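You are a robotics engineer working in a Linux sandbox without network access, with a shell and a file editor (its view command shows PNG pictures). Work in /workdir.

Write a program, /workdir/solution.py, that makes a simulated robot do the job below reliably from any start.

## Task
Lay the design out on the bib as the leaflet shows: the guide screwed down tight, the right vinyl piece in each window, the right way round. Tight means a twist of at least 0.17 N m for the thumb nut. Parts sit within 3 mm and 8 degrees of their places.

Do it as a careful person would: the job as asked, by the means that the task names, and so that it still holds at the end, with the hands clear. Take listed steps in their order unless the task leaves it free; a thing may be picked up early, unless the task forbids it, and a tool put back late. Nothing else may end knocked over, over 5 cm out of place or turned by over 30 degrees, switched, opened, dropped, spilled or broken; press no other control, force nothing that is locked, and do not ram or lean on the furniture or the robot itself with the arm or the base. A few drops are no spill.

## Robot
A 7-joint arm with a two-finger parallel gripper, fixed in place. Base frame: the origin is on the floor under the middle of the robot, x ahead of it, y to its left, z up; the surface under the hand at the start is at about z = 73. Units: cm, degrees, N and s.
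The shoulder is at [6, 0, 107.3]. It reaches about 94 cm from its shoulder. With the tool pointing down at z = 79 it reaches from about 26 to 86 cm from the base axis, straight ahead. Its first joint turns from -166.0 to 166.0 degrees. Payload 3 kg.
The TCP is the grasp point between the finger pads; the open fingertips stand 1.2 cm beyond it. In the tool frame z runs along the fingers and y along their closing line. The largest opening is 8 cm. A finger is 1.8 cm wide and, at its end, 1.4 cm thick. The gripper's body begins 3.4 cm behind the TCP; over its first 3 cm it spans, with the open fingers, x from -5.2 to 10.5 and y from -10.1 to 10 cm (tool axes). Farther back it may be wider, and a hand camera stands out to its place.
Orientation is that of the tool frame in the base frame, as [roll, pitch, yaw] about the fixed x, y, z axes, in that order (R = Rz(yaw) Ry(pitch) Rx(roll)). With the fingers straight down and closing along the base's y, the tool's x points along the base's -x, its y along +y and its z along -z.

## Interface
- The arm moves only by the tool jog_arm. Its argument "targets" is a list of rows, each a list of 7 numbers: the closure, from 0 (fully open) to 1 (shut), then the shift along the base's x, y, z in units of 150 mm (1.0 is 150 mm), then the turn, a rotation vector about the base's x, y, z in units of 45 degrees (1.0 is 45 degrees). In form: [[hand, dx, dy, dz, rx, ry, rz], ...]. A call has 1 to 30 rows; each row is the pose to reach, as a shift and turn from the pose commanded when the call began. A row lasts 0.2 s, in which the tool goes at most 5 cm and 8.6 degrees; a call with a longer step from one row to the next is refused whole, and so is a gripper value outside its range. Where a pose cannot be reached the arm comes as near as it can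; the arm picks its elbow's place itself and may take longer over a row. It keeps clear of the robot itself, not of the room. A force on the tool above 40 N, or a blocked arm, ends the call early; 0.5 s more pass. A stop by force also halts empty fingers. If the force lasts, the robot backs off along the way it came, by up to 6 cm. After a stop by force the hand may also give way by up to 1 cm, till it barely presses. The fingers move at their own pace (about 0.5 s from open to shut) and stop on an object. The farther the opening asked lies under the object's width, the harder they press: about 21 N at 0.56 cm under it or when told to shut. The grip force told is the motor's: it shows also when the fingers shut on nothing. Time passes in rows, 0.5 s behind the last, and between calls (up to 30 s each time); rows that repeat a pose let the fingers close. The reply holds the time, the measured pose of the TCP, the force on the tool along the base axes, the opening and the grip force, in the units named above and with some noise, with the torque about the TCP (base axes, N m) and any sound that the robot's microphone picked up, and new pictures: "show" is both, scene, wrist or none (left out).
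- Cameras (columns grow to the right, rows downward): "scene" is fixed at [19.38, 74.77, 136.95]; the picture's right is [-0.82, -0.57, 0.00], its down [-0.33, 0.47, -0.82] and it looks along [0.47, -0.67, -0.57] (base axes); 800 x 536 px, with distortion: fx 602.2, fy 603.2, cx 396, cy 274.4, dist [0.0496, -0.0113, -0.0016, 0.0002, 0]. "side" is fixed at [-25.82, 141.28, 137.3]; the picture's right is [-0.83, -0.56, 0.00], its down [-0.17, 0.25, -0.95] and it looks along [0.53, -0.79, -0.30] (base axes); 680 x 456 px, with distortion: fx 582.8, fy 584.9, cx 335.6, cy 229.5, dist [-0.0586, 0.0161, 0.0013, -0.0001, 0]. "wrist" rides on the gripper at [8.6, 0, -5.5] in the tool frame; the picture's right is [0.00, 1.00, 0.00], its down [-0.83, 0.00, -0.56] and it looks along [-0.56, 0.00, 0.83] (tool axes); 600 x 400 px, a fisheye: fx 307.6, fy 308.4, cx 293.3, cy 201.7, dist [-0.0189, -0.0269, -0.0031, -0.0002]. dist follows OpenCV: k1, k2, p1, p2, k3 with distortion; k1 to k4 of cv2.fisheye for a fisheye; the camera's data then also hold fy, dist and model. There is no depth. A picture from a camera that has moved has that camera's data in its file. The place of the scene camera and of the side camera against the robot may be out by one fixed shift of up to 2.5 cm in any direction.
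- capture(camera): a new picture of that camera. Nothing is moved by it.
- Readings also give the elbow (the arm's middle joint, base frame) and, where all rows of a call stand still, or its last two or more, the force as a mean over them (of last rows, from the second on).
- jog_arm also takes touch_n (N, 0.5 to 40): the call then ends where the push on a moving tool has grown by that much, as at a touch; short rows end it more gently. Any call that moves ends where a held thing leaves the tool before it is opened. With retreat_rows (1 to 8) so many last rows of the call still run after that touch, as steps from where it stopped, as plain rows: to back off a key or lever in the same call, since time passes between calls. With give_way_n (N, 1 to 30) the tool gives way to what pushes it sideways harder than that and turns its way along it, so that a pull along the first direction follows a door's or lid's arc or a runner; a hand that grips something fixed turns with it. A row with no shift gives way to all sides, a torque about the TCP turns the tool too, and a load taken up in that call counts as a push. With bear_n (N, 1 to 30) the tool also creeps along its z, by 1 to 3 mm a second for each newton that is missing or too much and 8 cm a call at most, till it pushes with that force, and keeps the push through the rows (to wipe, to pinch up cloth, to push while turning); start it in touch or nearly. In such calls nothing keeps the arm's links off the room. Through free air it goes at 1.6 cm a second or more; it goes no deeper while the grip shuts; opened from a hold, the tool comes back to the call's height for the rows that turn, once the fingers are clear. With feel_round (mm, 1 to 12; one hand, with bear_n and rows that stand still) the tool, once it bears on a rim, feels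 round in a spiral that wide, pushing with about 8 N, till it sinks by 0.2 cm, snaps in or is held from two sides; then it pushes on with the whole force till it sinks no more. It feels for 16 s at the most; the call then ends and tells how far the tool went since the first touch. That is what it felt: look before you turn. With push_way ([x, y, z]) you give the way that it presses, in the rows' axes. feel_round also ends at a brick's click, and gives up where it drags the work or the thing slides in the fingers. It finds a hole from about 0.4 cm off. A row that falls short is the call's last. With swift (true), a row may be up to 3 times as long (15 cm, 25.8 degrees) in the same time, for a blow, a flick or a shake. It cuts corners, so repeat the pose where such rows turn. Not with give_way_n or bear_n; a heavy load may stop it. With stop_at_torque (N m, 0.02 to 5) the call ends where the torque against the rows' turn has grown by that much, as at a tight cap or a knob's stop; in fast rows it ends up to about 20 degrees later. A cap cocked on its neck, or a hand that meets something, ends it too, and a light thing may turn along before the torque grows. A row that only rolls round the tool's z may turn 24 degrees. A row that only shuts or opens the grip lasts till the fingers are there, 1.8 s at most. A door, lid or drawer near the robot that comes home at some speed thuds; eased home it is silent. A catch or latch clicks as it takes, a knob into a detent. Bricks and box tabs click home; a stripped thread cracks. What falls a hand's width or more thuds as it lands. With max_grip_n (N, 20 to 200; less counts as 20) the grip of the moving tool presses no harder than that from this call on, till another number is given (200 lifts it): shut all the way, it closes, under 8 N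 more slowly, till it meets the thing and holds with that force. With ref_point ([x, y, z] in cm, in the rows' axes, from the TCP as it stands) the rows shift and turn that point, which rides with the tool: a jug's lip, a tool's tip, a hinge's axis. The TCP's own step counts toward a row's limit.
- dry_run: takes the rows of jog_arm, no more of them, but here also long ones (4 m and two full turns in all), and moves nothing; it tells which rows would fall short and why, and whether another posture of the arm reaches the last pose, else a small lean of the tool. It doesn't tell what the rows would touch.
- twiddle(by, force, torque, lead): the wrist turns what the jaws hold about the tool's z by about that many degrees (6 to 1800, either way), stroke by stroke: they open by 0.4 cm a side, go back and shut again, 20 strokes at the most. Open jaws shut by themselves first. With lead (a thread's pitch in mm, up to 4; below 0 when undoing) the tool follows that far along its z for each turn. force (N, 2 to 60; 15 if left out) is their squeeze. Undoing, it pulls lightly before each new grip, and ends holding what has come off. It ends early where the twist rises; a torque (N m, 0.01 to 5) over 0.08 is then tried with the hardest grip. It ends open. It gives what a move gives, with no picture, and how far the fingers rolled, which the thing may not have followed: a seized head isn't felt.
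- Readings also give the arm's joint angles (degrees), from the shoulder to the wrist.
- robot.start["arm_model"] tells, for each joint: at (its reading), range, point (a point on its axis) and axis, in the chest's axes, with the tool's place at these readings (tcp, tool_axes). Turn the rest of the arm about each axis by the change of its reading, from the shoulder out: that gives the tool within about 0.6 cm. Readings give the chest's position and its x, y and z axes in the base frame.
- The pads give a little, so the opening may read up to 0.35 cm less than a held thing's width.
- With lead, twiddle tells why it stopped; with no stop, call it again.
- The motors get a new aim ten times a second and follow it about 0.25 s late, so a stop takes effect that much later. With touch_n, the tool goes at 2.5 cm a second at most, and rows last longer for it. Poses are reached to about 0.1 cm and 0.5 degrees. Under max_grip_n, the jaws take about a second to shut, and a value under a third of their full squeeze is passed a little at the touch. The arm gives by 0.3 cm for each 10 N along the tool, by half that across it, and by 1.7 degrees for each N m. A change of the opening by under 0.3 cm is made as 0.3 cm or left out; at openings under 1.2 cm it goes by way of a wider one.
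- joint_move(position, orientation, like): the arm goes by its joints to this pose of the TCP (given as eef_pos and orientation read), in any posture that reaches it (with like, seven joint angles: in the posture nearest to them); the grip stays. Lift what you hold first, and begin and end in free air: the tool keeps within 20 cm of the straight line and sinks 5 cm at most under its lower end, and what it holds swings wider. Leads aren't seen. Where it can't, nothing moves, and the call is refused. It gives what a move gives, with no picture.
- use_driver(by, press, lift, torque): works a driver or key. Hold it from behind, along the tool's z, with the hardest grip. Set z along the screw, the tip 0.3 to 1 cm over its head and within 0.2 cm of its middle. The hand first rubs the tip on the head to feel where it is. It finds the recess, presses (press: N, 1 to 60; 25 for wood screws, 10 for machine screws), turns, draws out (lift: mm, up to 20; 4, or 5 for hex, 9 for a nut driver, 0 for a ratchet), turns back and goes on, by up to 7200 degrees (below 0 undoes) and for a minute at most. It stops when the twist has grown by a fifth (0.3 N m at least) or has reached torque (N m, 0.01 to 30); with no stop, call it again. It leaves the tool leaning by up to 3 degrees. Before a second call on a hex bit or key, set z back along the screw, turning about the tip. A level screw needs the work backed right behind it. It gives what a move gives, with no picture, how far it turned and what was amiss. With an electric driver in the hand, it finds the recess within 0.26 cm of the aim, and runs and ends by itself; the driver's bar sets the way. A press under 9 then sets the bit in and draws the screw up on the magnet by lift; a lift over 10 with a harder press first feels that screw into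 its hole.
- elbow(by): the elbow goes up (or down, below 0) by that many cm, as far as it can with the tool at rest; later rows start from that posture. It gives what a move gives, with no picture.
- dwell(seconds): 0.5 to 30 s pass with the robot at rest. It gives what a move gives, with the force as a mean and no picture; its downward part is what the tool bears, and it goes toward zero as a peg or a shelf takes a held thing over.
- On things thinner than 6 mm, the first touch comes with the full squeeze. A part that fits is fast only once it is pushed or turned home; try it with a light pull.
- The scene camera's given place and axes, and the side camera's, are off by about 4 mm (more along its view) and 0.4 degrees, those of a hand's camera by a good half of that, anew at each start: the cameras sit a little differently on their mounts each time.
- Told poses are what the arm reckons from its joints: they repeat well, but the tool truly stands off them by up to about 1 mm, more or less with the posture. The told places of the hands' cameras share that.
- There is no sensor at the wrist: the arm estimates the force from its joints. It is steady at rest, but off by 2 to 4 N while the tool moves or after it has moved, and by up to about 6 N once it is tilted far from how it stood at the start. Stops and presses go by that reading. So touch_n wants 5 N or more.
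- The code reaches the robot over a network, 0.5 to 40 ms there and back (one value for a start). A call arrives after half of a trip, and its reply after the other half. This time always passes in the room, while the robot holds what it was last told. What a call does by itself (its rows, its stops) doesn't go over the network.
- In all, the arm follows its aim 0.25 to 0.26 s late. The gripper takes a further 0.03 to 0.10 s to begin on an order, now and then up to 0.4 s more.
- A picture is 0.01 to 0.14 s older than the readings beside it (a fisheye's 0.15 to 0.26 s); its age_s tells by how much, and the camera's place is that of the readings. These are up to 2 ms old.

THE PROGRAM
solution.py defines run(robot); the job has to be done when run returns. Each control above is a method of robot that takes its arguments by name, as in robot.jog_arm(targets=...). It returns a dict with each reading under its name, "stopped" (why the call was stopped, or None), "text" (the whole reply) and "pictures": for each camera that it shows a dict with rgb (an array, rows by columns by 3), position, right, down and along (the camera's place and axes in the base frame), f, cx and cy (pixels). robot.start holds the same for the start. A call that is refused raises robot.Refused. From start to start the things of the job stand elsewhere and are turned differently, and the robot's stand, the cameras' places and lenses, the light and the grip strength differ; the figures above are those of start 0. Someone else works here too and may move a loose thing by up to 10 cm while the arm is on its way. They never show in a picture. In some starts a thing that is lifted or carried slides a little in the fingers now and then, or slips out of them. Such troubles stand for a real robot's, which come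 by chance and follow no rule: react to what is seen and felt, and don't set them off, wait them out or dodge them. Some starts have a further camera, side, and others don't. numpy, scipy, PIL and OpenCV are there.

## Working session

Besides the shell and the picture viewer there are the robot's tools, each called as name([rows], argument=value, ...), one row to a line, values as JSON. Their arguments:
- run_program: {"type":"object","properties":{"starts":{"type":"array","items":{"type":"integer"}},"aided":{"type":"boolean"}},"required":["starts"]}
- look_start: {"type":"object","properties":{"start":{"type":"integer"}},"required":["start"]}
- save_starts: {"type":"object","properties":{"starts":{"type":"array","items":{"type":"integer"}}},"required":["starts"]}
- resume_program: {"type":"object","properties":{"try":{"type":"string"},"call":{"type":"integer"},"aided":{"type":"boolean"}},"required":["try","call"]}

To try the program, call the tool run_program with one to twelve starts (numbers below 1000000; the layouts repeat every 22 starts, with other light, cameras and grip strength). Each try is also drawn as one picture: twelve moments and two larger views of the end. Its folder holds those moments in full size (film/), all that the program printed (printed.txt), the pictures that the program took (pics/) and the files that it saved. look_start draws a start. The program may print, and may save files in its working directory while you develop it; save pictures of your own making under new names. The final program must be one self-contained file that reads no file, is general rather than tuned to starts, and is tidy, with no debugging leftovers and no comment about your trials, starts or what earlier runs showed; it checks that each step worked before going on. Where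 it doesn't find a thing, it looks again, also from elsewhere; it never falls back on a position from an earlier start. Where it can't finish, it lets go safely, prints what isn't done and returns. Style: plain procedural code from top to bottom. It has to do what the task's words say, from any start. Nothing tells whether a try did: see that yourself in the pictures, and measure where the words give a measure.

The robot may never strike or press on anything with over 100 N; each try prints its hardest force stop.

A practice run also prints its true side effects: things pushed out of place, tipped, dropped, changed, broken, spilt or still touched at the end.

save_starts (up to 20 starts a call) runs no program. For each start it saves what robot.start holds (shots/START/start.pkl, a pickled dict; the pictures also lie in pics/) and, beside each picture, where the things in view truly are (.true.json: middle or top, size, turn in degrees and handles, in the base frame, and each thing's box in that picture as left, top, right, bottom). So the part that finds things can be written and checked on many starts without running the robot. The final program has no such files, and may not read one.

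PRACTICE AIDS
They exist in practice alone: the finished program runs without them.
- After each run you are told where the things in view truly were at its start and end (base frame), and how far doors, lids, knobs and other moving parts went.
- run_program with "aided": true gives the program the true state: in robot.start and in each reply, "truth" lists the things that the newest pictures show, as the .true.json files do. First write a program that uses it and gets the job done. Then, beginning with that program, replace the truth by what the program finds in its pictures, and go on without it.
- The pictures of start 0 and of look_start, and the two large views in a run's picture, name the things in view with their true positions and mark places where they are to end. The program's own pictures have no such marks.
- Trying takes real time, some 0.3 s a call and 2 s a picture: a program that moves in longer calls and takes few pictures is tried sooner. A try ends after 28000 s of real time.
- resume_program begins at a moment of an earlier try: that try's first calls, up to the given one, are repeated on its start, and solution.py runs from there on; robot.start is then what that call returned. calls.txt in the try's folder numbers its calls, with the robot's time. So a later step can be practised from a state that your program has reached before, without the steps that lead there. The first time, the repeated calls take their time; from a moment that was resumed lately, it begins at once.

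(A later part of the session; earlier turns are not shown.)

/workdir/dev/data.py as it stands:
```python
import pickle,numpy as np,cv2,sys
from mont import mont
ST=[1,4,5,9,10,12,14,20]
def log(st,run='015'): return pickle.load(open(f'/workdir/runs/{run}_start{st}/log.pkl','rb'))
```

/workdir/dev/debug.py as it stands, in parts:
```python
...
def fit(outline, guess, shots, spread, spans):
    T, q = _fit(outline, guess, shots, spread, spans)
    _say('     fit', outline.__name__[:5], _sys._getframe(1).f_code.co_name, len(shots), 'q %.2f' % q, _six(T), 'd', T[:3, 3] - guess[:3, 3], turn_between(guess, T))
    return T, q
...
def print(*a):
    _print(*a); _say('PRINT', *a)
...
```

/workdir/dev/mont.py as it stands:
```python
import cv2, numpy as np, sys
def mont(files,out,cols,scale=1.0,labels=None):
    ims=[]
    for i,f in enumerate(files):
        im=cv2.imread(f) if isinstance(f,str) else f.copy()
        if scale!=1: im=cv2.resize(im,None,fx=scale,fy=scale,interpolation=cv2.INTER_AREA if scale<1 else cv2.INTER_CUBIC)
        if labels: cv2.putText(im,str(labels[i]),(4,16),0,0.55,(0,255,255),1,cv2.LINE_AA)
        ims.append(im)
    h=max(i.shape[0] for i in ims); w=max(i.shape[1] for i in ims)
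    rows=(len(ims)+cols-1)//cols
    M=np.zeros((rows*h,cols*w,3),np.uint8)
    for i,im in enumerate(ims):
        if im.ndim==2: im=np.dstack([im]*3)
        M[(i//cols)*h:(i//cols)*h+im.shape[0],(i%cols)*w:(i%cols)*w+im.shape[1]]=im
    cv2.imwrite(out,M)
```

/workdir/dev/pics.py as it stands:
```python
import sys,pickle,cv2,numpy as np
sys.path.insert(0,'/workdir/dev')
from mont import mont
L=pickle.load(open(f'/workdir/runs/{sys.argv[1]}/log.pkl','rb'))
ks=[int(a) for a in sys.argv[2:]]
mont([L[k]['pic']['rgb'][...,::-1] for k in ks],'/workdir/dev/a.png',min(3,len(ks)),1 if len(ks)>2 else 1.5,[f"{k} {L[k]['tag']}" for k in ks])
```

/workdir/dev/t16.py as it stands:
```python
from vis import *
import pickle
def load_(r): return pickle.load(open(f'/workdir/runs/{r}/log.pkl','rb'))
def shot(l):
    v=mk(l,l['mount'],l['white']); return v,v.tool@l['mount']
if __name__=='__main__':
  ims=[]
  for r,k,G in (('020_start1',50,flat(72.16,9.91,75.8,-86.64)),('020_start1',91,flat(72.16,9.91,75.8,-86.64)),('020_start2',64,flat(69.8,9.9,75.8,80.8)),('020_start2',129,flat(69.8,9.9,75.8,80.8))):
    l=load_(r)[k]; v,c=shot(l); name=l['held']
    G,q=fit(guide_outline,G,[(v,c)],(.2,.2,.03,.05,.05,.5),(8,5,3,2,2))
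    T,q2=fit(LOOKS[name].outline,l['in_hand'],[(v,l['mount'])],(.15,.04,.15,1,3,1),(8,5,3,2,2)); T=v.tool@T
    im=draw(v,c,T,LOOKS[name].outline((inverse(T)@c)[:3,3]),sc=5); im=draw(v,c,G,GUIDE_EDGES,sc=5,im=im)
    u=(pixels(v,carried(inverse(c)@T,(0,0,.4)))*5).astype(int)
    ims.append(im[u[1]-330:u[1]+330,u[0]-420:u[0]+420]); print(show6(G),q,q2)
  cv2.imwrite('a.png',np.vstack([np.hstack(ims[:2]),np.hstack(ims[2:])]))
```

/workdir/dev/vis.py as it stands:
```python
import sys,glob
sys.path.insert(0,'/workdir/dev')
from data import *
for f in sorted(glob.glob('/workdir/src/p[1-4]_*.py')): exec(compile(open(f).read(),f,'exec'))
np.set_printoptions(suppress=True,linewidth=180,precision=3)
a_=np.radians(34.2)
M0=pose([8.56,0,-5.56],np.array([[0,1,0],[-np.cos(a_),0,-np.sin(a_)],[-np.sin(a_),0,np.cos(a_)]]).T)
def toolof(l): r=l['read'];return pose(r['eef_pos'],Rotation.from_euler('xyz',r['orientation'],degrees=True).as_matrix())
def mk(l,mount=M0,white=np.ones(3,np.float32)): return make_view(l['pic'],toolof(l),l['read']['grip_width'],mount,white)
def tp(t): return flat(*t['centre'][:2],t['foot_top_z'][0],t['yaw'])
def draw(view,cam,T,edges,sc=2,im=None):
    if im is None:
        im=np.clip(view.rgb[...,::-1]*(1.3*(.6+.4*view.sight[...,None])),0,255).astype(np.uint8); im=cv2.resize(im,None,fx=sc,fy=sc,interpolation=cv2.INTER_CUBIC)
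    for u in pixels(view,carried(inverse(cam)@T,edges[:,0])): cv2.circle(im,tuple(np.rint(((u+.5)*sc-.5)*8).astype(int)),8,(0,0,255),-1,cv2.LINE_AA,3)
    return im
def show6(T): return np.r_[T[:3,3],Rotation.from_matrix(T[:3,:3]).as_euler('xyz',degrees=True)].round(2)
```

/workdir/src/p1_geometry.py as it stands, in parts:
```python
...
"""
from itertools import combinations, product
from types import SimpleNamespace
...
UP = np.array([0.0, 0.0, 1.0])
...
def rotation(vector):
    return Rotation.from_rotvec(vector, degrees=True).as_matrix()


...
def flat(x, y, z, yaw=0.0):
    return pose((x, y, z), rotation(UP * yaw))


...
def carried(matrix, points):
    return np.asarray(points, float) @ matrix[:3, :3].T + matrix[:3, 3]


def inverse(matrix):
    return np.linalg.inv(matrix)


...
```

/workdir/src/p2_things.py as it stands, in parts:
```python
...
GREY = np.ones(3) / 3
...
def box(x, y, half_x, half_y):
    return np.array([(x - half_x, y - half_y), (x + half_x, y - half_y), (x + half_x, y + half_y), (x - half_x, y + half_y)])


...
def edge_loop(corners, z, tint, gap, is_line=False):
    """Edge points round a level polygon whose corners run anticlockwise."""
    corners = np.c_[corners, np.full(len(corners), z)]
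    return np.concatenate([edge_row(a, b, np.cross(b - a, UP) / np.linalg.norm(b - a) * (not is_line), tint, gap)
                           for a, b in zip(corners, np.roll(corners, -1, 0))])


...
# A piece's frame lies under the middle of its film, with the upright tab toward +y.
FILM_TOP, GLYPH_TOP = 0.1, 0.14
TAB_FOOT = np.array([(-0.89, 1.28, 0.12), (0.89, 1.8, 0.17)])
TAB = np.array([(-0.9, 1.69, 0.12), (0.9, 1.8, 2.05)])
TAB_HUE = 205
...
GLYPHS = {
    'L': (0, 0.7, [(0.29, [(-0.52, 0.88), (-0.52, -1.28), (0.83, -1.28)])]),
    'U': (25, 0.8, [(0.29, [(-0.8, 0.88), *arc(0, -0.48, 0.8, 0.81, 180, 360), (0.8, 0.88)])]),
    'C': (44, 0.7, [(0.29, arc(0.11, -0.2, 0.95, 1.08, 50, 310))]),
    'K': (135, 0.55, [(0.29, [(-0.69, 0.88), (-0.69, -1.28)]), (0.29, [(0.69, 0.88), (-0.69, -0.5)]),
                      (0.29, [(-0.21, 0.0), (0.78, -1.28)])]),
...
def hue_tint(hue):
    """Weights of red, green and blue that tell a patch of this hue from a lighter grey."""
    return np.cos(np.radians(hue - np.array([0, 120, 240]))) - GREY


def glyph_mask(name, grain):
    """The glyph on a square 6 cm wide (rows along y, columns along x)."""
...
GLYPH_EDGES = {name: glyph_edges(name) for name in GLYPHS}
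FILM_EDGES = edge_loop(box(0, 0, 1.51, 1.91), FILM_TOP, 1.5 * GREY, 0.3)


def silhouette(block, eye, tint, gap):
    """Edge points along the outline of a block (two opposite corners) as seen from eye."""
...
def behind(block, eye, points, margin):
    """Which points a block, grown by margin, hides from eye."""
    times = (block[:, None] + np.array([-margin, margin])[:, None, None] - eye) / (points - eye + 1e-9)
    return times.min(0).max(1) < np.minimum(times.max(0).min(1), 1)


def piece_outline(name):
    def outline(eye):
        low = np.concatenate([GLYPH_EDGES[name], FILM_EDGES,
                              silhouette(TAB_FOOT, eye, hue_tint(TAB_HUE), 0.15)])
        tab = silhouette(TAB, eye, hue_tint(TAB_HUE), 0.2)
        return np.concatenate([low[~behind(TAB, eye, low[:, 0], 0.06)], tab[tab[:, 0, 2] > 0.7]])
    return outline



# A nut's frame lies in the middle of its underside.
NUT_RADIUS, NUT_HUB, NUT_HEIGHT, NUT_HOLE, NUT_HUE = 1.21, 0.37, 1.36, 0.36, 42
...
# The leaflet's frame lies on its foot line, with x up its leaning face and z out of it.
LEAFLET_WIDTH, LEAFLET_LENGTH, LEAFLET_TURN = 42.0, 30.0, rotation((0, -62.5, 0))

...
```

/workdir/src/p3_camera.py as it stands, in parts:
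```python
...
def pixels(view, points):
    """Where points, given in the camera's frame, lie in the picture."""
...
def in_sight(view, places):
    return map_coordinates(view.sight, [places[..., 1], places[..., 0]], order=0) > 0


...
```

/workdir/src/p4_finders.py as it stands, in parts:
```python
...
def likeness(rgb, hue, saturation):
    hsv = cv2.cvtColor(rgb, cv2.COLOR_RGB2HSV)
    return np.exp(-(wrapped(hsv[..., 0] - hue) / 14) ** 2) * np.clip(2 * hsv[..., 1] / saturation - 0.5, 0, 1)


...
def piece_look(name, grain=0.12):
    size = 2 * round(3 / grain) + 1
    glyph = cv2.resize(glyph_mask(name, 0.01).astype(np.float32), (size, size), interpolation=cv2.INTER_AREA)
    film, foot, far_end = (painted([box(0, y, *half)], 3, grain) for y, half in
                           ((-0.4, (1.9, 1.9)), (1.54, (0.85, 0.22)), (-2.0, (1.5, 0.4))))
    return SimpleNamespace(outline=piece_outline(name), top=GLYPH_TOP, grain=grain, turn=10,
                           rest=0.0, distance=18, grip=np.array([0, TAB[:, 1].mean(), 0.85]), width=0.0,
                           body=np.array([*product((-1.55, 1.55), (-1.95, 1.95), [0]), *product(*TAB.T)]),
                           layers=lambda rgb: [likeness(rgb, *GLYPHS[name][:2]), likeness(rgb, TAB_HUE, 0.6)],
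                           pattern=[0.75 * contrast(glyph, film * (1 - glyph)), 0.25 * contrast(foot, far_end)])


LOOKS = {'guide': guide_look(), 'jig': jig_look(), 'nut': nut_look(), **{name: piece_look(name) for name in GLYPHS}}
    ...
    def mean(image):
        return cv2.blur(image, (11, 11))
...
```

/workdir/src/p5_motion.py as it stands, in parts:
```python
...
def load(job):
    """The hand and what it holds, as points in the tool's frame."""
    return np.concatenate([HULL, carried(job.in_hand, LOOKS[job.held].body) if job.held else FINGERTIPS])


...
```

```bash
cd /workdir && cat > dev/t18.py <<'E'
from t16 import *
import vis
def samples(runs):
    S=[]
    for r in runs:
        for k,l in enumerate(load_(r)):
            if l['held'] in GLYPHS and 'hover' in l['tag']:
                P=toolof(l)@l['in_hand']
                t=min((x for x in l['truth'] if 'vinyl' in x['name']),key=lambda x:np.linalg.norm(np.array(x['centre'])-P[:3,3]-UP))
                S.append((r,k,l['held'],mk(l,l['mount'],l['white']),l['mount'],l['in_hand'],carried(inverse(toolof(l)),t['centre'])))
    return S
def outline_v(name,film,glyph=True,tab=True):
    def outline(eye):
        parts=[film(eye)]
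        if glyph: parts.append(GLYPH_EDGES[name])
        if tab: parts.append(silhouette(TAB_FOOT, eye, hue_tint(TAB_HUE), 0.15))
        low=np.concatenate(parts)
        t = silhouette(TAB, eye, hue_tint(TAB_HUE), 0.2)
        return np.concatenate([low[~behind(TAB, eye, low[:, 0], 0.06)]]+([t[t[:, 0, 2] > 0.7]] if tab else []))
    return outline
def ev(S,tag,film,**kw):
    E={};Q=[]
    for r,k,n,v,m,H,c in S:
        T,q=fit(outline_v(n,film,**kw),H,[(v,m)],(.5,.04,.5,1,3,1),(5,3,2,2,2))
        E.setdefault(n,[]).append(c-carried(T,(0,0,1.025))); Q.append(q)
    A=np.concatenate(list(E.values()))
    print(tag,'q%.3f'%np.mean(Q),A.mean(0).round(3),A.std(0).round(3),' '.join('%s %.2f'%(n[:2],np.mean(e,0)@(-.7,0,.7)) for n,e in E.items()))
if __name__=='__main__':
  S=samples(['020_start1','020_start2'])
  ev(S,'now',lambda e:FILM_EDGES)
  ev(S,'now film only',lambda e:FILM_EDGES,glyph=False,tab=False)
  ev(S,'glyph only',lambda e:FILM_EDGES[:1])
  for z0,z1 in ((0,.1),(0,.06),(.04,.1),(0,.12)):
    for d in (0,.01):
      B=np.array([(-1.5-d,-1.9-d,z0),(1.5+d,1.9+d,z1)])
      ev(S,f'block {z0} {z1} {d}',lambda e:silhouette(B,e,1.5*GREY,.3))
      ev(S,f'   film only',lambda e:silhouette(B,e,1.5*GREY,.3),glyph=False,tab=False)
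E
cd dev && python t18.py
```

```text
now q0.983 [-0.076 -0.018  0.077] [0.044 0.028 0.045] L 0.17 U 0.05 C 0.07 K 0.10 Y 0.14 fl 0.04 he 0.11 di 0.10
now film only q0.995 [-0.073 -0.017  0.057] [0.054 0.028 0.051] L 0.06 U 0.06 C 0.06 K 0.08 Y 0.12 fl 0.06 he 0.11 di 0.11
glyph only q0.994 [-0.051 -0.018  0.072] [0.04  0.028 0.04 ] L 0.13 U 0.03 C 0.08 K 0.09 Y 0.10 fl -0.01 he 0.09 di 0.08
block 0 0.1 0 q0.977 [-0.03  -0.019  0.066] [0.042 0.028 0.038] L 0.13 U 0.03 C 0.06 K 0.07 Y 0.06 fl 0.01 he 0.08 di 0.07
   film only q0.995 [-0.011 -0.022  0.07 ] [0.052 0.029 0.049] L 0.02 U 0.03 C 0.03 K 0.05 Y 0.08 fl 0.04 he 0.08 di 0.07
block 0 0.1 0.01 q0.970 [ 0.    -0.015  0.039] [0.043 0.027 0.038] L 0.10 U -0.00 C 0.03 K 0.03 Y 0.02 fl -0.03 he 0.02 di 0.02
   film only q0.995 [ 0.034 -0.017  0.031] [0.052 0.028 0.048] L -0.04 U -0.03 C -0.03 K -0.01 Y 0.02 fl -0.02 he 0.02 di 0.01
block 0 0.06 0 q0.939 [-0.052 -0.022  0.088] [0.043 0.028 0.039] L 0.14 U 0.04 C 0.08 K 0.10 Y 0.10 fl 0.02 he 0.13 di 0.10
   film only q0.995 [-0.055 -0.023  0.12 ] [0.053 0.029 0.049] L 0.08 U 0.09 C 0.10 K 0.11 Y 0.15 fl 0.10 he 0.14 di 0.14
block 0 0.06 0.01 q0.938 [-0.022 -0.018  0.061] [0.043 0.027 0.038] L 0.11 U 0.02 C 0.05 K 0.06 Y 0.06 fl -0.01 he 0.08 di 0.05
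   film only q0.996 [-0.009 -0.017  0.081] [0.053 0.028 0.049] L 0.02 U 0.03 C 0.04 K 0.05 Y 0.09 fl 0.04 he 0.08 di 0.08
block 0.04 0.1 0 q0.986 [-0.061 -0.021  0.082] [0.04  0.028 0.04 ] L 0.14 U 0.05 C 0.08 K 0.09 Y 0.11 fl 0.03 he 0.11 di 0.11
   film only q0.995 [-0.055 -0.023  0.08 ] [0.053 0.029 0.049] L 0.06 U 0.06 C 0.07 K 0.08 Y 0.12 fl 0.07 he 0.12 di 0.11
block 0.04 0.1 0.01 q0.987 [-0.027 -0.017  0.053] [0.04  0.027 0.04 ] L 0.11 U 0.01 C 0.04 K 0.05 Y 0.06 fl -0.01 he 0.06 di 0.06
   film only q0.995 [-0.009 -0.017  0.042] [0.052 0.028 0.049] L -0.00 U 0.01 C 0.01 K 0.02 Y 0.06 fl 0.01 he 0.06 di 0.05
block 0 0.12 0 q0.980 [-0.015 -0.018  0.052] [0.042 0.027 0.039] L 0.12 U 0.01 C 0.04 K 0.05 Y 0.04 fl -0.01 he 0.05 di 0.05
   film only q0.995 [ 0.01  -0.022  0.045] [0.052 0.029 0.048] L -0.01 U -0.00 C -0.00 K 0.01 Y 0.05 fl 0.01 he 0.04 di 0.03
block 0 0.12 0.01 q0.971 [ 0.016 -0.014  0.024] [0.044 0.027 0.04 ] L 0.09 U -0.01 C 0.01 K 0.01 Y -0.01 fl -0.04 he -0.00 di -0.00
   film only q0.994 [ 0.056 -0.016  0.006] [0.052 0.028 0.048] L -0.07 U -0.06 C -0.06 K -0.04 Y -0.01 fl -0.05 he -0.02 di -0.02
```

```bash
cd /workdir && for r in 020_start1 020_start2; do echo $r; grep "TW\|POSTURE\|== \|nut_o find_stud\|PLAN\|END\|heard" runs/$r/trace.txt | cut -c1-150 | uniq | head -48; done; grep -B8 "K is no longer" runs/020_start1/trace.txt | cut -c1-160
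```

```text
020_start1
== get_bearings () call 0 clock 0.0
  POSTURE joint_move [-2.0, 15.7, -41.3, 123.7, 14.5, 45.4, -54.9]
  POSTURE joint_move [-5.5, 15.0, 38.8, 124.0, -13.6, 44.8, -35.6]
== calibrate () call 26 clock 45.3
  POSTURE joint_move [24.2, 12.2, 12.0, 123.9, -3.6, 44.3, -42.9]
== seat_guide () call 62 clock 109.9
  PLAN guide (230, 0)
== fasten ((-10.2, -5.8),) call 103 clock 186.4
     fit nut_o find_stud 1 q 0.20 [ 65.89  19.85  76.02  -0.17  -0.18 -86.7 ] d [ 0.04  0.05 -0.1 ] [-0.19  0.16 -0.  ]
  PLAN nut (60, 0)
     fit nut_o find_stud 1 q 0.85 [ 65.81  19.76  76.52   1.12   0.2  -86.74] d [-0.02 -0.06  0.44] [ 0.27 -1.11 -0.  ]
  TW (1800, 0.19) 1080.0 None [  65.85   19.8    77.43 -179.5    -0.2    62.  ]
  TW (1800, 0.19) 1070.0 None [  65.79   19.77   77.4  -179.4    -0.1    71.5 ]
  TW (1800, 0.19) 11.0 the twist at the wrist rose to the torque asked for [  65.81   19.8    77.69 -180.     -0.5  -120.5 ]
  TW (60, 0.26) 60.0 None [  65.79   19.77   77.66 -179.5     0.    179.5 ]
     fit nut_o find_stud 1 q 0.85 [ 65.73  19.74  75.94   0.51   0.17 -86.61] d [-0.02 -0.06 -0.16] [ 0.2 -0.5 -0. ]
== fasten ((10.2, -5.8),) call 152 clock 419.9
     fit nut_o find_stud 1 q 0.19 [ 66.88  -0.64  76.26   0.    -0.44 -86.57] d [-0.01  0.01  0.12] [-0.43 -0.03  0.  ]
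  PLAN nut (90, 0)
     fit nut_o find_stud 1 q 0.88 [ 66.89  -0.59  76.53   0.98   0.06 -86.61] d [-0.02  0.06  0.4 ] [ 0.12 -0.97  0.  ]
  TW (1800, 0.19) 1080.0 None [  66.9    -0.58   77.33 -179.7     0.1    43.9 ]
  TW (1800, 0.19) 1080.0 None [  66.9    -0.59   77.47 -179.9    -0.7    43.5 ]
  TW (1800, 0.19) 85.0 the twist at the wrist rose to the torque asked for [  66.88   -0.59   77.68 -180.     -0.1   123.1 ]
  TW (60, 0.26) 60.0 None [ 66.88  -0.64  77.71 180.    -0.2   63.3 ]
  POSTURE joint_move [10.4, 11.9, -11.2, 124.3, 3.6, 43.8, -47.2]
     fit nut_o find_stud 1 q 0.91 [ 66.87  -0.57  75.96   0.48   0.21 -86.65] d [-0.03  0.07 -0.15] [ 0.24 -0.46 -0.  ]
== lay_piece ('L',) call 204 clock 674.0
  PLAN L (180, 0)
== lay_piece ('U',) call 267 clock 796.2
  PLAN U (180, 0)
== lay_piece ('C',) call 321 clock 891.5
  PLAN C (180, 0)
== lay_piece ('K',) call 352 clock 945.9
  PLAN K (180, 0)
== lay_piece ('Y',) call 395 clock 1021.8
  PLAN Y (0, 0)
  POSTURE elbow [30.6, 54.0, -35.6, 86.9, 38.0, 51.7, 68.7]
  PLAN Y (0, 0)
END clock 1390.7 mount [  8.5   -0.02  -5.56 -34.26   0.11  89.85]
020_start2
== get_bearings () call 0 clock 0.0
  POSTURE joint_move [-11.7, 13.8, -31.3, 123.9, 10.0, 44.7, -52.1]
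  POSTURE joint_move [-5.3, 15.1, 38.7, 123.8, -13.6, 44.9, -35.7]
== calibrate () call 26 clock 44.9
  POSTURE joint_move [25.3, 12.1, 11.6, 124.1, -3.5, 44.1, -42.6]
== seat_guide () call 62 clock 109.6
  PLAN guide (0, 0)
== fasten ((-10.2, -5.8),) call 103 clock 189.0
     fit nut_o find_stud 1 q 0.31 [74.06 -1.15 76.45 -0.5   0.11 81.16] d [-0.04 -0.    0.38] [-0.19 -0.48  0.  ]
  PLAN nut (50, 3)
     fit nut_o find_stud 1 q 0.80 [74.04 -1.13 76.46 -0.65 -0.1  81.02] d [0.04 0.06 0.37] [-0.   -0.66 -0.  ]
  TW (1800, 0.19) 1070.0 None [ 74.07  -1.11  77.29 179.7    0.2   53.6 ]
  TW (1800, 0.19) 1080.0 None [  73.98   -1.1    77.35 -179.9    -0.1    52.7 ]
  TW (1800, 0.19) 21.0 the twist at the wrist rose to the torque asked for [  74.     -1.08   77.67  179.8    -0.2  -157.3 ]
  TW (60, 0.26) 1.0 the twist at the wrist rose to the torque asked for [  74.02   -1.07   77.67  179.9    -0.2  -162.7 ]
     fit nut_o find_stud 1 q 0.89 [73.92 -1.11 75.9  -0.26 -0.15 80.73] d [ 0.03  0.04 -0.21] [ 0.11 -0.28  0.  ]
== fasten ((10.2, -5.8),) call 152 clock 435.2
     fit nut_o find_stud 1 q 0.21 [77.24 19.06 75.8   0.34  0.35 80.68] d [ 0.06 -0.01 -0.25] [-0.29  0.39 -0.  ]
  PLAN nut (90, 0)
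     fit nut_o find_stud 1 q 0.86 [77.21 19.   76.53 -1.24 -0.47 80.72] d [ 0.02 -0.06  0.45] [ 0.26 -1.3  -0.  ]
  TW (1800, 0.19) 1060.0 None [ 77.25  19.03  77.3  180.     0.7   79.6 ]
  TW (1800, 0.19) 900.0 None [ 77.16  19.04  77.39 179.5   -0.2   79.  ]
  TW (1800, 0.19) 184.0 the twist at the wrist rose to the torque asked for [  77.22   19.11   77.62  179.8    -0.5  -126.3 ]
  TW (60, 0.26) 60.0 None [  77.23   19.08   77.62 -179.5    -0.5   173.7 ]
     fit nut_o find_stud 1 q 0.94 [77.13 19.03 75.94 -0.81 -0.77 80.82] d [ 0.01 -0.06 -0.12] [ 0.63 -0.93  0.  ]
== lay_piece ('L',) call 201 clock 677.0
  PLAN L (0, 6)
== lay_piece ('U',) call 232 clock 732.1
  PLAN U (0, 0)
== lay_piece ('C',) call 263 clock 788.5
  PLAN C (0, 0)
== lay_piece ('K',) call 358 clock 972.4
  PLAN K (0, 0)
== lay_piece ('Y',) call 421 clock 1091.9
  PLAN Y (0, 0)
== lay_piece ('flower',) call 484 clock 1208.8
  PLAN flower (0, -6)
== lay_piece ('heart',) call 515 clock 1267.7
  PLAN heart (0, 0)
  POSTURE elbow [12.1, 41.6, -27.6, 104.8, 28.1, 40.6, 47.8]
  PLAN heart (0, 0)
== lay_piece ('diamond',) call 579 clock 1389.8
  PLAN diamond (0, 0)
END clock 1787.1 mount [  8.67   0.09  -5.43 -34.61  -0.01  89.92]
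#76 call 356 lay_piece>pick_up>find>spot>look_at [  44.48  -12.49   83.66 -179.8   -10.1   162.2 ] w 7.97 q3 -16.9
     fit outli measure 1 q 1.00 [ 42.1  -11.77  73.03   1.06   0.2  -76.98] d [ 0.05  0.   -0.27] [ 0.41 -1.    3.01]
  PLAN K (180, 0)
#77 call 360 lay_piece>pick_up [ 43.8  -11.39  81.1  180.     0.1  -77.2 ] w 1.22 q3 -4.7
     fit outli measure 1 q 0.95 [ 42.18 -11.85  73.12   0.92  -0.52 -77.42] d [ 0.08 -0.08  0.09] [-0.73 -0.02 -0.43]
     fit outli pick_up 2 q 0.96 [ 42.12 -11.77  72.97   0.61   0.38 -77.18] d [ 0.03  0.   -0.06] [ 0.07  0.48 -0.2 ]
#78 call 363 lay_piece>pick_up [  43.84  -11.37   77.55 -180.     -0.2   -77.2 ] w 1.22 q3 -2.9
     fit outli measure 1 q 0.03 [ 42.18 -11.75  72.83   0.18   0.26 -76.61] d [ 0.06  0.02 -0.14] [-0.22  0.39  0.58]
PRINT Mishap: the K is no longer where it was.
```

```bash
cd /workdir && python dev/pics.py 020_start1 77 78 79; python - <<'E'
import pickle
L=pickle.load(open('/workdir/runs/020_start1/log.pkl','rb'))
for k in (76,77,78,79): print(k,[(t['centre'],t['yaw']) for t in L[k]['truth'] if 'letter' in t['name'] and t['centre'][0]<55])
E
```

```text
76 [([42.1, -11.8, 74.0], -77.0)]
77 [([42.1, -11.8, 74.0], -77.0)]
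78 [([36.3, -14.6, 74.0], -75.0)]
79 [([36.3, -14.6, 74.0], -75.0)]
```

View /workdir/dev/a.png

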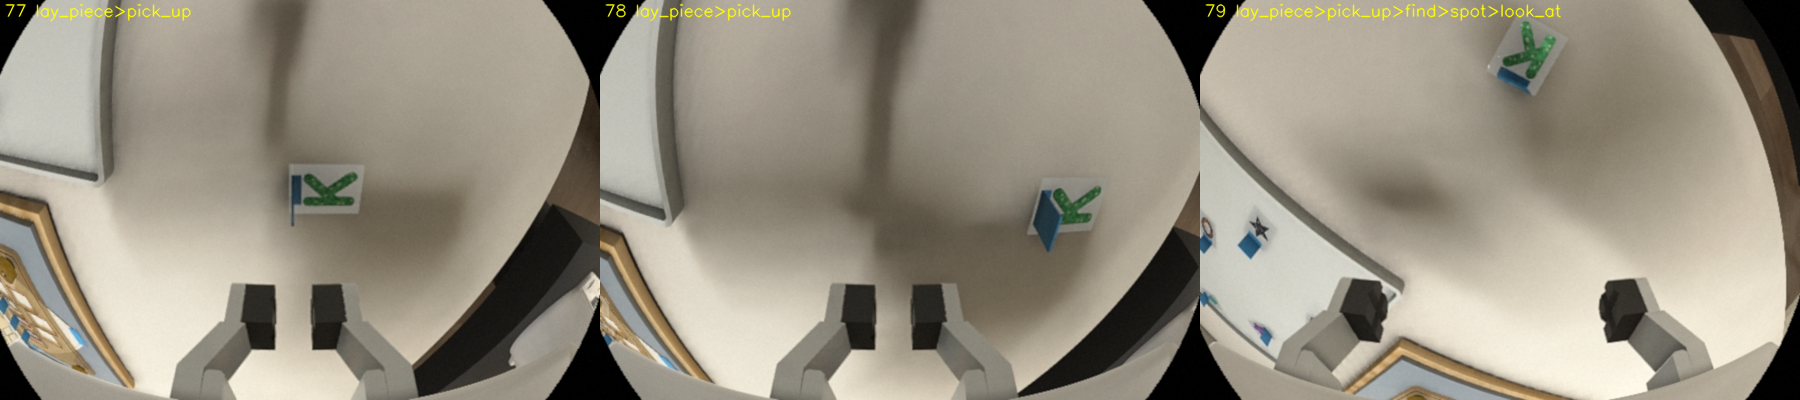

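```bash
cd /workdir && python - <<'E'
p='src/p2_things.py'; s=open(p).read()
s=s.replace("FILM_TOP, GLYPH_TOP = 0.1, 0.14\n","GLYPH_TOP = 0.14\nFILM = np.array([(-1.51, -1.91, 0.0), (1.51, 1.91, 0.1)])\n")
s=s.replace("FILM_EDGES = edge_loop(box(0, 0, 1.51, 1.91), FILM_TOP, 1.5 * GREY, 0.3)\n","")
a=s.index('def piece_outline'); b=s.index("# A nut's frame")
s=s[:a]+'''def beside_tab(edges, eye):
    return edges[~behind(TAB, eye, edges[:, 0], 0.06)]


def glyph_outline(name, eye):
    return beside_tab(GLYPH_EDGES[name], eye)


def tab_outline(eye):
    foot, tab = silhouette(TAB_FOOT, eye, hue_tint(TAB_HUE), 0.15), silhouette(TAB, eye, hue_tint(TAB_HUE), 0.2)
    return np.concatenate([beside_tab(foot, eye), tab[tab[:, 0, 2] > 0.7]])


def piece_outline(name, eye):
    return np.concatenate([glyph_outline(name, eye), tab_outline(eye), beside_tab(silhouette(FILM, eye, 1.5 * GREY, 0.3), eye)])


'''+s[b:]
s=s.replace("LEAFLET_WIDTH, LEAFLET_LENGTH, LEAFLET_TURN = 42.0, 30.0, rotation((0, -62.5, 0))","LEAFLET_WIDTH, LEAFLET_TURN = 42.0, rotation((0, -62.5, 0))")
open(p,'w').write(s)
p='src/p1_geometry.py'; s=open(p).read()
s=s.replace("from itertools import","from functools import partial\nfrom itertools import")
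open(p,'w').write(s)
p='src/p4_finders.py'; s=open(p).read()
s=s.replace("outline=piece_outline(name), top","outline=partial(piece_outline, name), top")
open(p,'w').write(s)
E
cat > dev/t19.py <<'E'
from t16 import *
# identity check: true piece vs ring/star/flipped
def shares(name,guess,S):
    T,q=fit(LOOKS[name].outline,guess,S,(.7,.7,.7,2,2,5),(12,8,5,3,2,2))
    return T,q,fit(partial(glyph_outline,name),T,S,[1e-3]*6,(2,))[1],fit(tab_outline,T,S,[1e-3]*6,(2,))[1]
R={}
for r in ('020_start1','020_start2'):
  for k,l in enumerate(load_(r)):
    if l['held'] or not ('spot' in l['tag'] or l['tag'].endswith('pick_up')): continue
    v,c=shot(l)
    for t in l['truth']:
        if 'vinyl' not in t['name']: continue
        T=tp(t); u=pixels(v,carried(inverse(c),T[:3,3]))
        if np.hypot(*(u-v.centre))>190 or not in_sight(v,u[None])[0] or np.linalg.norm((T-c)[:3,3])>24: continue
        kind=t['name'].split()[1]
        if kind in('ring','star'):
            for n in GLYPHS:
                if len(R.setdefault((kind,n),[]))<6: R[(kind,n)].append(shares(n,T,[(v,c)])[1:])
        else:
            names=[kind] if kind!='letter' else 'LUCKY'
            res={n:shares(n,T,[(v,c)])[1:] for n in names}; n=max(res,key=lambda n:res[n][0])
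            R.setdefault(('true',n),[]).append(res[n])
            for m in res:
                if m!=n: R.setdefault(('other',m),[]).append(res[m])
            if kind in('diamond','flower'): R.setdefault(('flip',n),[]).append(shares(n,T@flat(0,-.2,0,180 if n=='diamond' else 72)@flat(0,.2,0),[(v,c)])[1:])
for k in sorted(R): print(k,len(R[k]),('min',np.min(R[k],0).round(2),np.median(R[k],0).round(2)) if k[0]=='true' else ('max',np.max(R[k],0).round(2)))
E
cd dev && time python t19.py
```

```text
('flip', 'diamond') 44 ('max', array([0.65, 1.  , 0.32]))
('flip', 'flower') 37 ('max', array([0.69, 1.  , 0.55]))
('other', 'C') 65 ('max', array([0.75, 0.59, 1.  ]))
('other', 'K') 60 ('max', array([0.78, 0.6 , 1.  ]))
('other', 'L') 69 ('max', array([0.78, 0.79, 1.  ]))
('other', 'U') 69 ('max', array([0.74, 0.76, 1.  ]))
('other', 'Y') 49 ('max', array([0.74, 0.5 , 1.  ]))
('ring', 'C') 6 ('max', array([0.75, 0.95, 1.  ]))
('ring', 'K') 6 ('max', array([0.54, 0.53, 0.93]))
('ring', 'L') 6 ('max', array([0.6 , 0.74, 0.95]))
('ring', 'U') 6 ('max', array([0.66, 0.83, 1.  ]))
('ring', 'Y') 6 ('max', array([0.59, 0.59, 0.95]))
('ring', 'diamond') 6 ('max', array([0.71, 0.71, 0.95]))
('ring', 'flower') 6 ('max', array([0.66, 0.69, 1.  ]))
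('ring', 'heart') 6 ('max', array([0.7 , 0.78, 1.  ]))
('star', 'C') 5 ('max', array([0.61, 0.47, 1.  ]))
('star', 'K') 5 ('max', array([0.54, 0.58, 1.  ]))
('star', 'L') 5 ('max', array([0.6 , 0.61, 1.  ]))
('star', 'U') 5 ('max', array([0.54, 0.36, 1.  ]))
('star', 'Y') 5 ('max', array([0.63, 0.47, 1.  ]))
('star', 'diamond') 5 ('max', array([0.7 , 0.37, 1.  ]))
('star', 'flower') 5 ('max', array([0.59, 0.48, 1.  ]))
('star', 'heart') 5 ('max', array([0.69, 0.4 , 1.  ]))
('true', 'C') 13 ('min', array([0.64, 0.99, 0.6 ]), array([0.89, 1.  , 0.85]))
('true', 'K') 18 ('min', array([0.62, 0.8 , 0.7 ]), array([0.94, 0.99, 0.96]))
('true', 'L') 9 ('min', array([0.86, 0.89, 0.74]), array([0.9 , 1.  , 0.82]))
('true', 'U') 9 ('min', array([0.86, 0.98, 0.69]), array([0.92, 1.  , 0.83]))
('true', 'Y') 29 ('min', array([0.84, 0.92, 0.56]), array([0.91, 0.97, 0.82]))
('true', 'diamond') 44 ('min', array([0.68, 0.85, 0.77]), array([0.91, 1.  , 0.96]))
('true', 'flower') 37 ('min', array([0.78, 0.85, 0.61]), array([0.93, 1.  , 0.93]))
('true', 'heart') 31 ('min', array([0.39, 0.49, 0.  ]), array([0.84, 0.94, 0.94]))
real	0m13.291s
user	0m13.222s
sys	0m0.188s
```

```bash
cd /workdir && cat > dev/t19.py <<'E'
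from t16 import *
MASK={n:glyph_mask(n,.05) for n in GLYPHS}
def resemblance(name, thing, shot):
    view, camera = shot
    placed = inverse(camera) @ thing
    mask = MASK[name]
    grid = np.array([*product(range(31, 90), range(24, 85))])
    points = np.c_[grid * 0.05 - 3, np.full(len(grid), GLYPH_TOP)]
    tab = np.array([*product(np.linspace(-0.7, 0.7, 8), [1.745], np.linspace(0.5, 1.8, 8)), *product(np.linspace(-.7,.7,8),(1.4,1.5,1.6),[.17])])
    def colour(points,*c):
        places = pixels(view, carried(placed, points))
        rgb = cv2.remap(view.rgb, places[None].astype(np.float32), None, cv2.INTER_LINEAR)
        return likeness(rgb,*c)[0], in_sight(view, places)
    a,s=colour(points,*GLYPHS[name][:2]); s&=~behind(TAB, inverse(placed)[:3,3], points, 0.06)
    m=mask[grid[:,1],grid[:,0]]
    b,s2=colour(tab,TAB_HUE,.6)
    return np.corrcoef(a[s]+1e-6*np.random.rand(s.sum()),m[s])[0,1], a[s&(m>0)].mean()-a[s&(m==0)].mean(), b[s2].mean() if s2.any() else np.nan
def shares(name,guess,S):
    T,q=fit(LOOKS[name].outline,guess,S,(.7,.7,.7,2,2,5),(12,8,5,3,2,2))
    return T,q,*resemblance(name,T,S[0])
R={}
for r in sys.argv[1:]:
  for k,l in enumerate(load_(r)):
    if l['held'] or not ('spot' in l['tag'] or l['tag'].endswith('pick_up') or 'inspect' in l['tag']): continue
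    v,c=shot(l)
    for t in l['truth']:
        if 'vinyl' not in t['name']: continue
        T=tp(t); u=pixels(v,carried(inverse(c),T[:3,3]))
        if np.hypot(*(u-v.centre))>170 or not in_sight(v,u[None])[0] or np.linalg.norm((T-c)[:3,3])>22: continue
        kind=t['name'].split()[1]
        if kind in('ring','star'):
            for n in ('U','C','L'):
                R.setdefault((kind,n),[]).append(shares(n,T,[(v,c)])[1:])
        else:
            names=[kind] if kind!='letter' else 'LUCKY'
            res={n:shares(n,T,[(v,c)])[1:] for n in names}; n=max(res,key=lambda n:res[n][2])
            R.setdefault(('true',n),[]).append(res[n])
            if res[n][1]<.7 or res[n][3]<.3: print(r,k,n,np.round(res[n],2),u.round())
            for m in res:
                if m!=n: R.setdefault(('other',m),[]).append(res[m])
            if kind in('diamond','flower'): R.setdefault(('flip',n),[]).append(shares(n,T@flat(0,-.2,0,180 if n=='diamond' else 72)@flat(0,.2,0),[(v,c)])[1:])
for k in sorted(R): print(k,len(R[k]),('min',np.nanmin(R[k],0).round(2),np.nanmedian(R[k],0).round(2)) if k[0]=='true' else ('max',np.nanmax(R[k],0).round(2)))
E
cd dev && time python t19.py 020_start1 020_start2 2>&1 | grep -v Warn
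```

```text
020_start2 110 U [0.78 0.6  0.27 0.71] [318.  63.]
020_start2 110 L [0.73 0.68 0.36 0.65] [248.  46.]
020_start2 123 U [0.83 0.21 0.03 0.73] [396.  66.]
020_start2 160 Y [0.54 0.02 0.   0.72] [377.  75.]
('flip', 'diamond') 40 ('max', array([0.61, 0.96, 0.85, 0.02]))
('flip', 'flower') 25 ('max', array([0.61, 0.9 , 0.81, 0.33]))
('other', 'C') 85 ('max', array([0.78, 0.52, 0.1 , 0.99]))
('other', 'K') 83 ('max', array([0.78, 0.05, 0.  , 0.99]))
('other', 'L') 86 ('max', array([0.78, 0.59, 0.04, 0.99]))
('other', 'U') 87 ('max', array([0.74, 0.55, 0.08, 0.99]))
('other', 'Y') 71 ('max', array([0.74, 0.04, 0.  , 0.99]))
('ring', 'C') 8 ('max', array([0.91, 0.57, 0.06, 0.98]))
('ring', 'L') 8 ('max', array([0.69, 0.35, 0.03, 0.98]))
('ring', 'U') 8 ('max', array([0.79, 0.68, 0.39, 0.98]))
('star', 'C') 2 ('max', array([0.61, 0.03, 0.  , 0.94]))
('star', 'L') 2 ('max', array([0.6 , 0.01, 0.  , 0.94]))
('star', 'U') 2 ('max', array([0.54, 0.  , 0.  , 0.94]))
('true', 'C') 18 ('min', array([0.73, 0.76, 0.49, 0.78]), array([0.89, 0.89, 0.79, 0.9 ]))
('true', 'K') 20 ('min', array([0.86, 0.8 , 0.56, 0.62]), array([0.92, 0.85, 0.7 , 0.95]))
('true', 'L') 17 ('min', array([0.73, 0.68, 0.36, 0.65]), array([0.9 , 0.88, 0.73, 0.93]))
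('true', 'U') 16 ('min', array([0.78, 0.21, 0.03, 0.65]), array([0.89, 0.86, 0.77, 0.87]))
('true', 'Y') 32 ('min', array([0.54, 0.02, 0.  , 0.66]), array([0.9 , 0.94, 0.84, 0.93]))
('true', 'diamond') 40 ('min', array([0.68, 0.89, 0.6 , 0.7 ]), array([0.91, 0.94, 0.79, 0.95]))
('true', 'flower') 25 ('min', array([0.78, 0.8 , 0.53, 0.69]), array([0.93, 0.86, 0.7 , 0.94]))
('true', 'heart') 17 ('min', array([0.68, 0.78, 0.3 , 0.56]), array([0.86, 0.94, 0.82, 0.96]))
real	0m11.041s
user	0m11.088s
sys	0m0.156s
```

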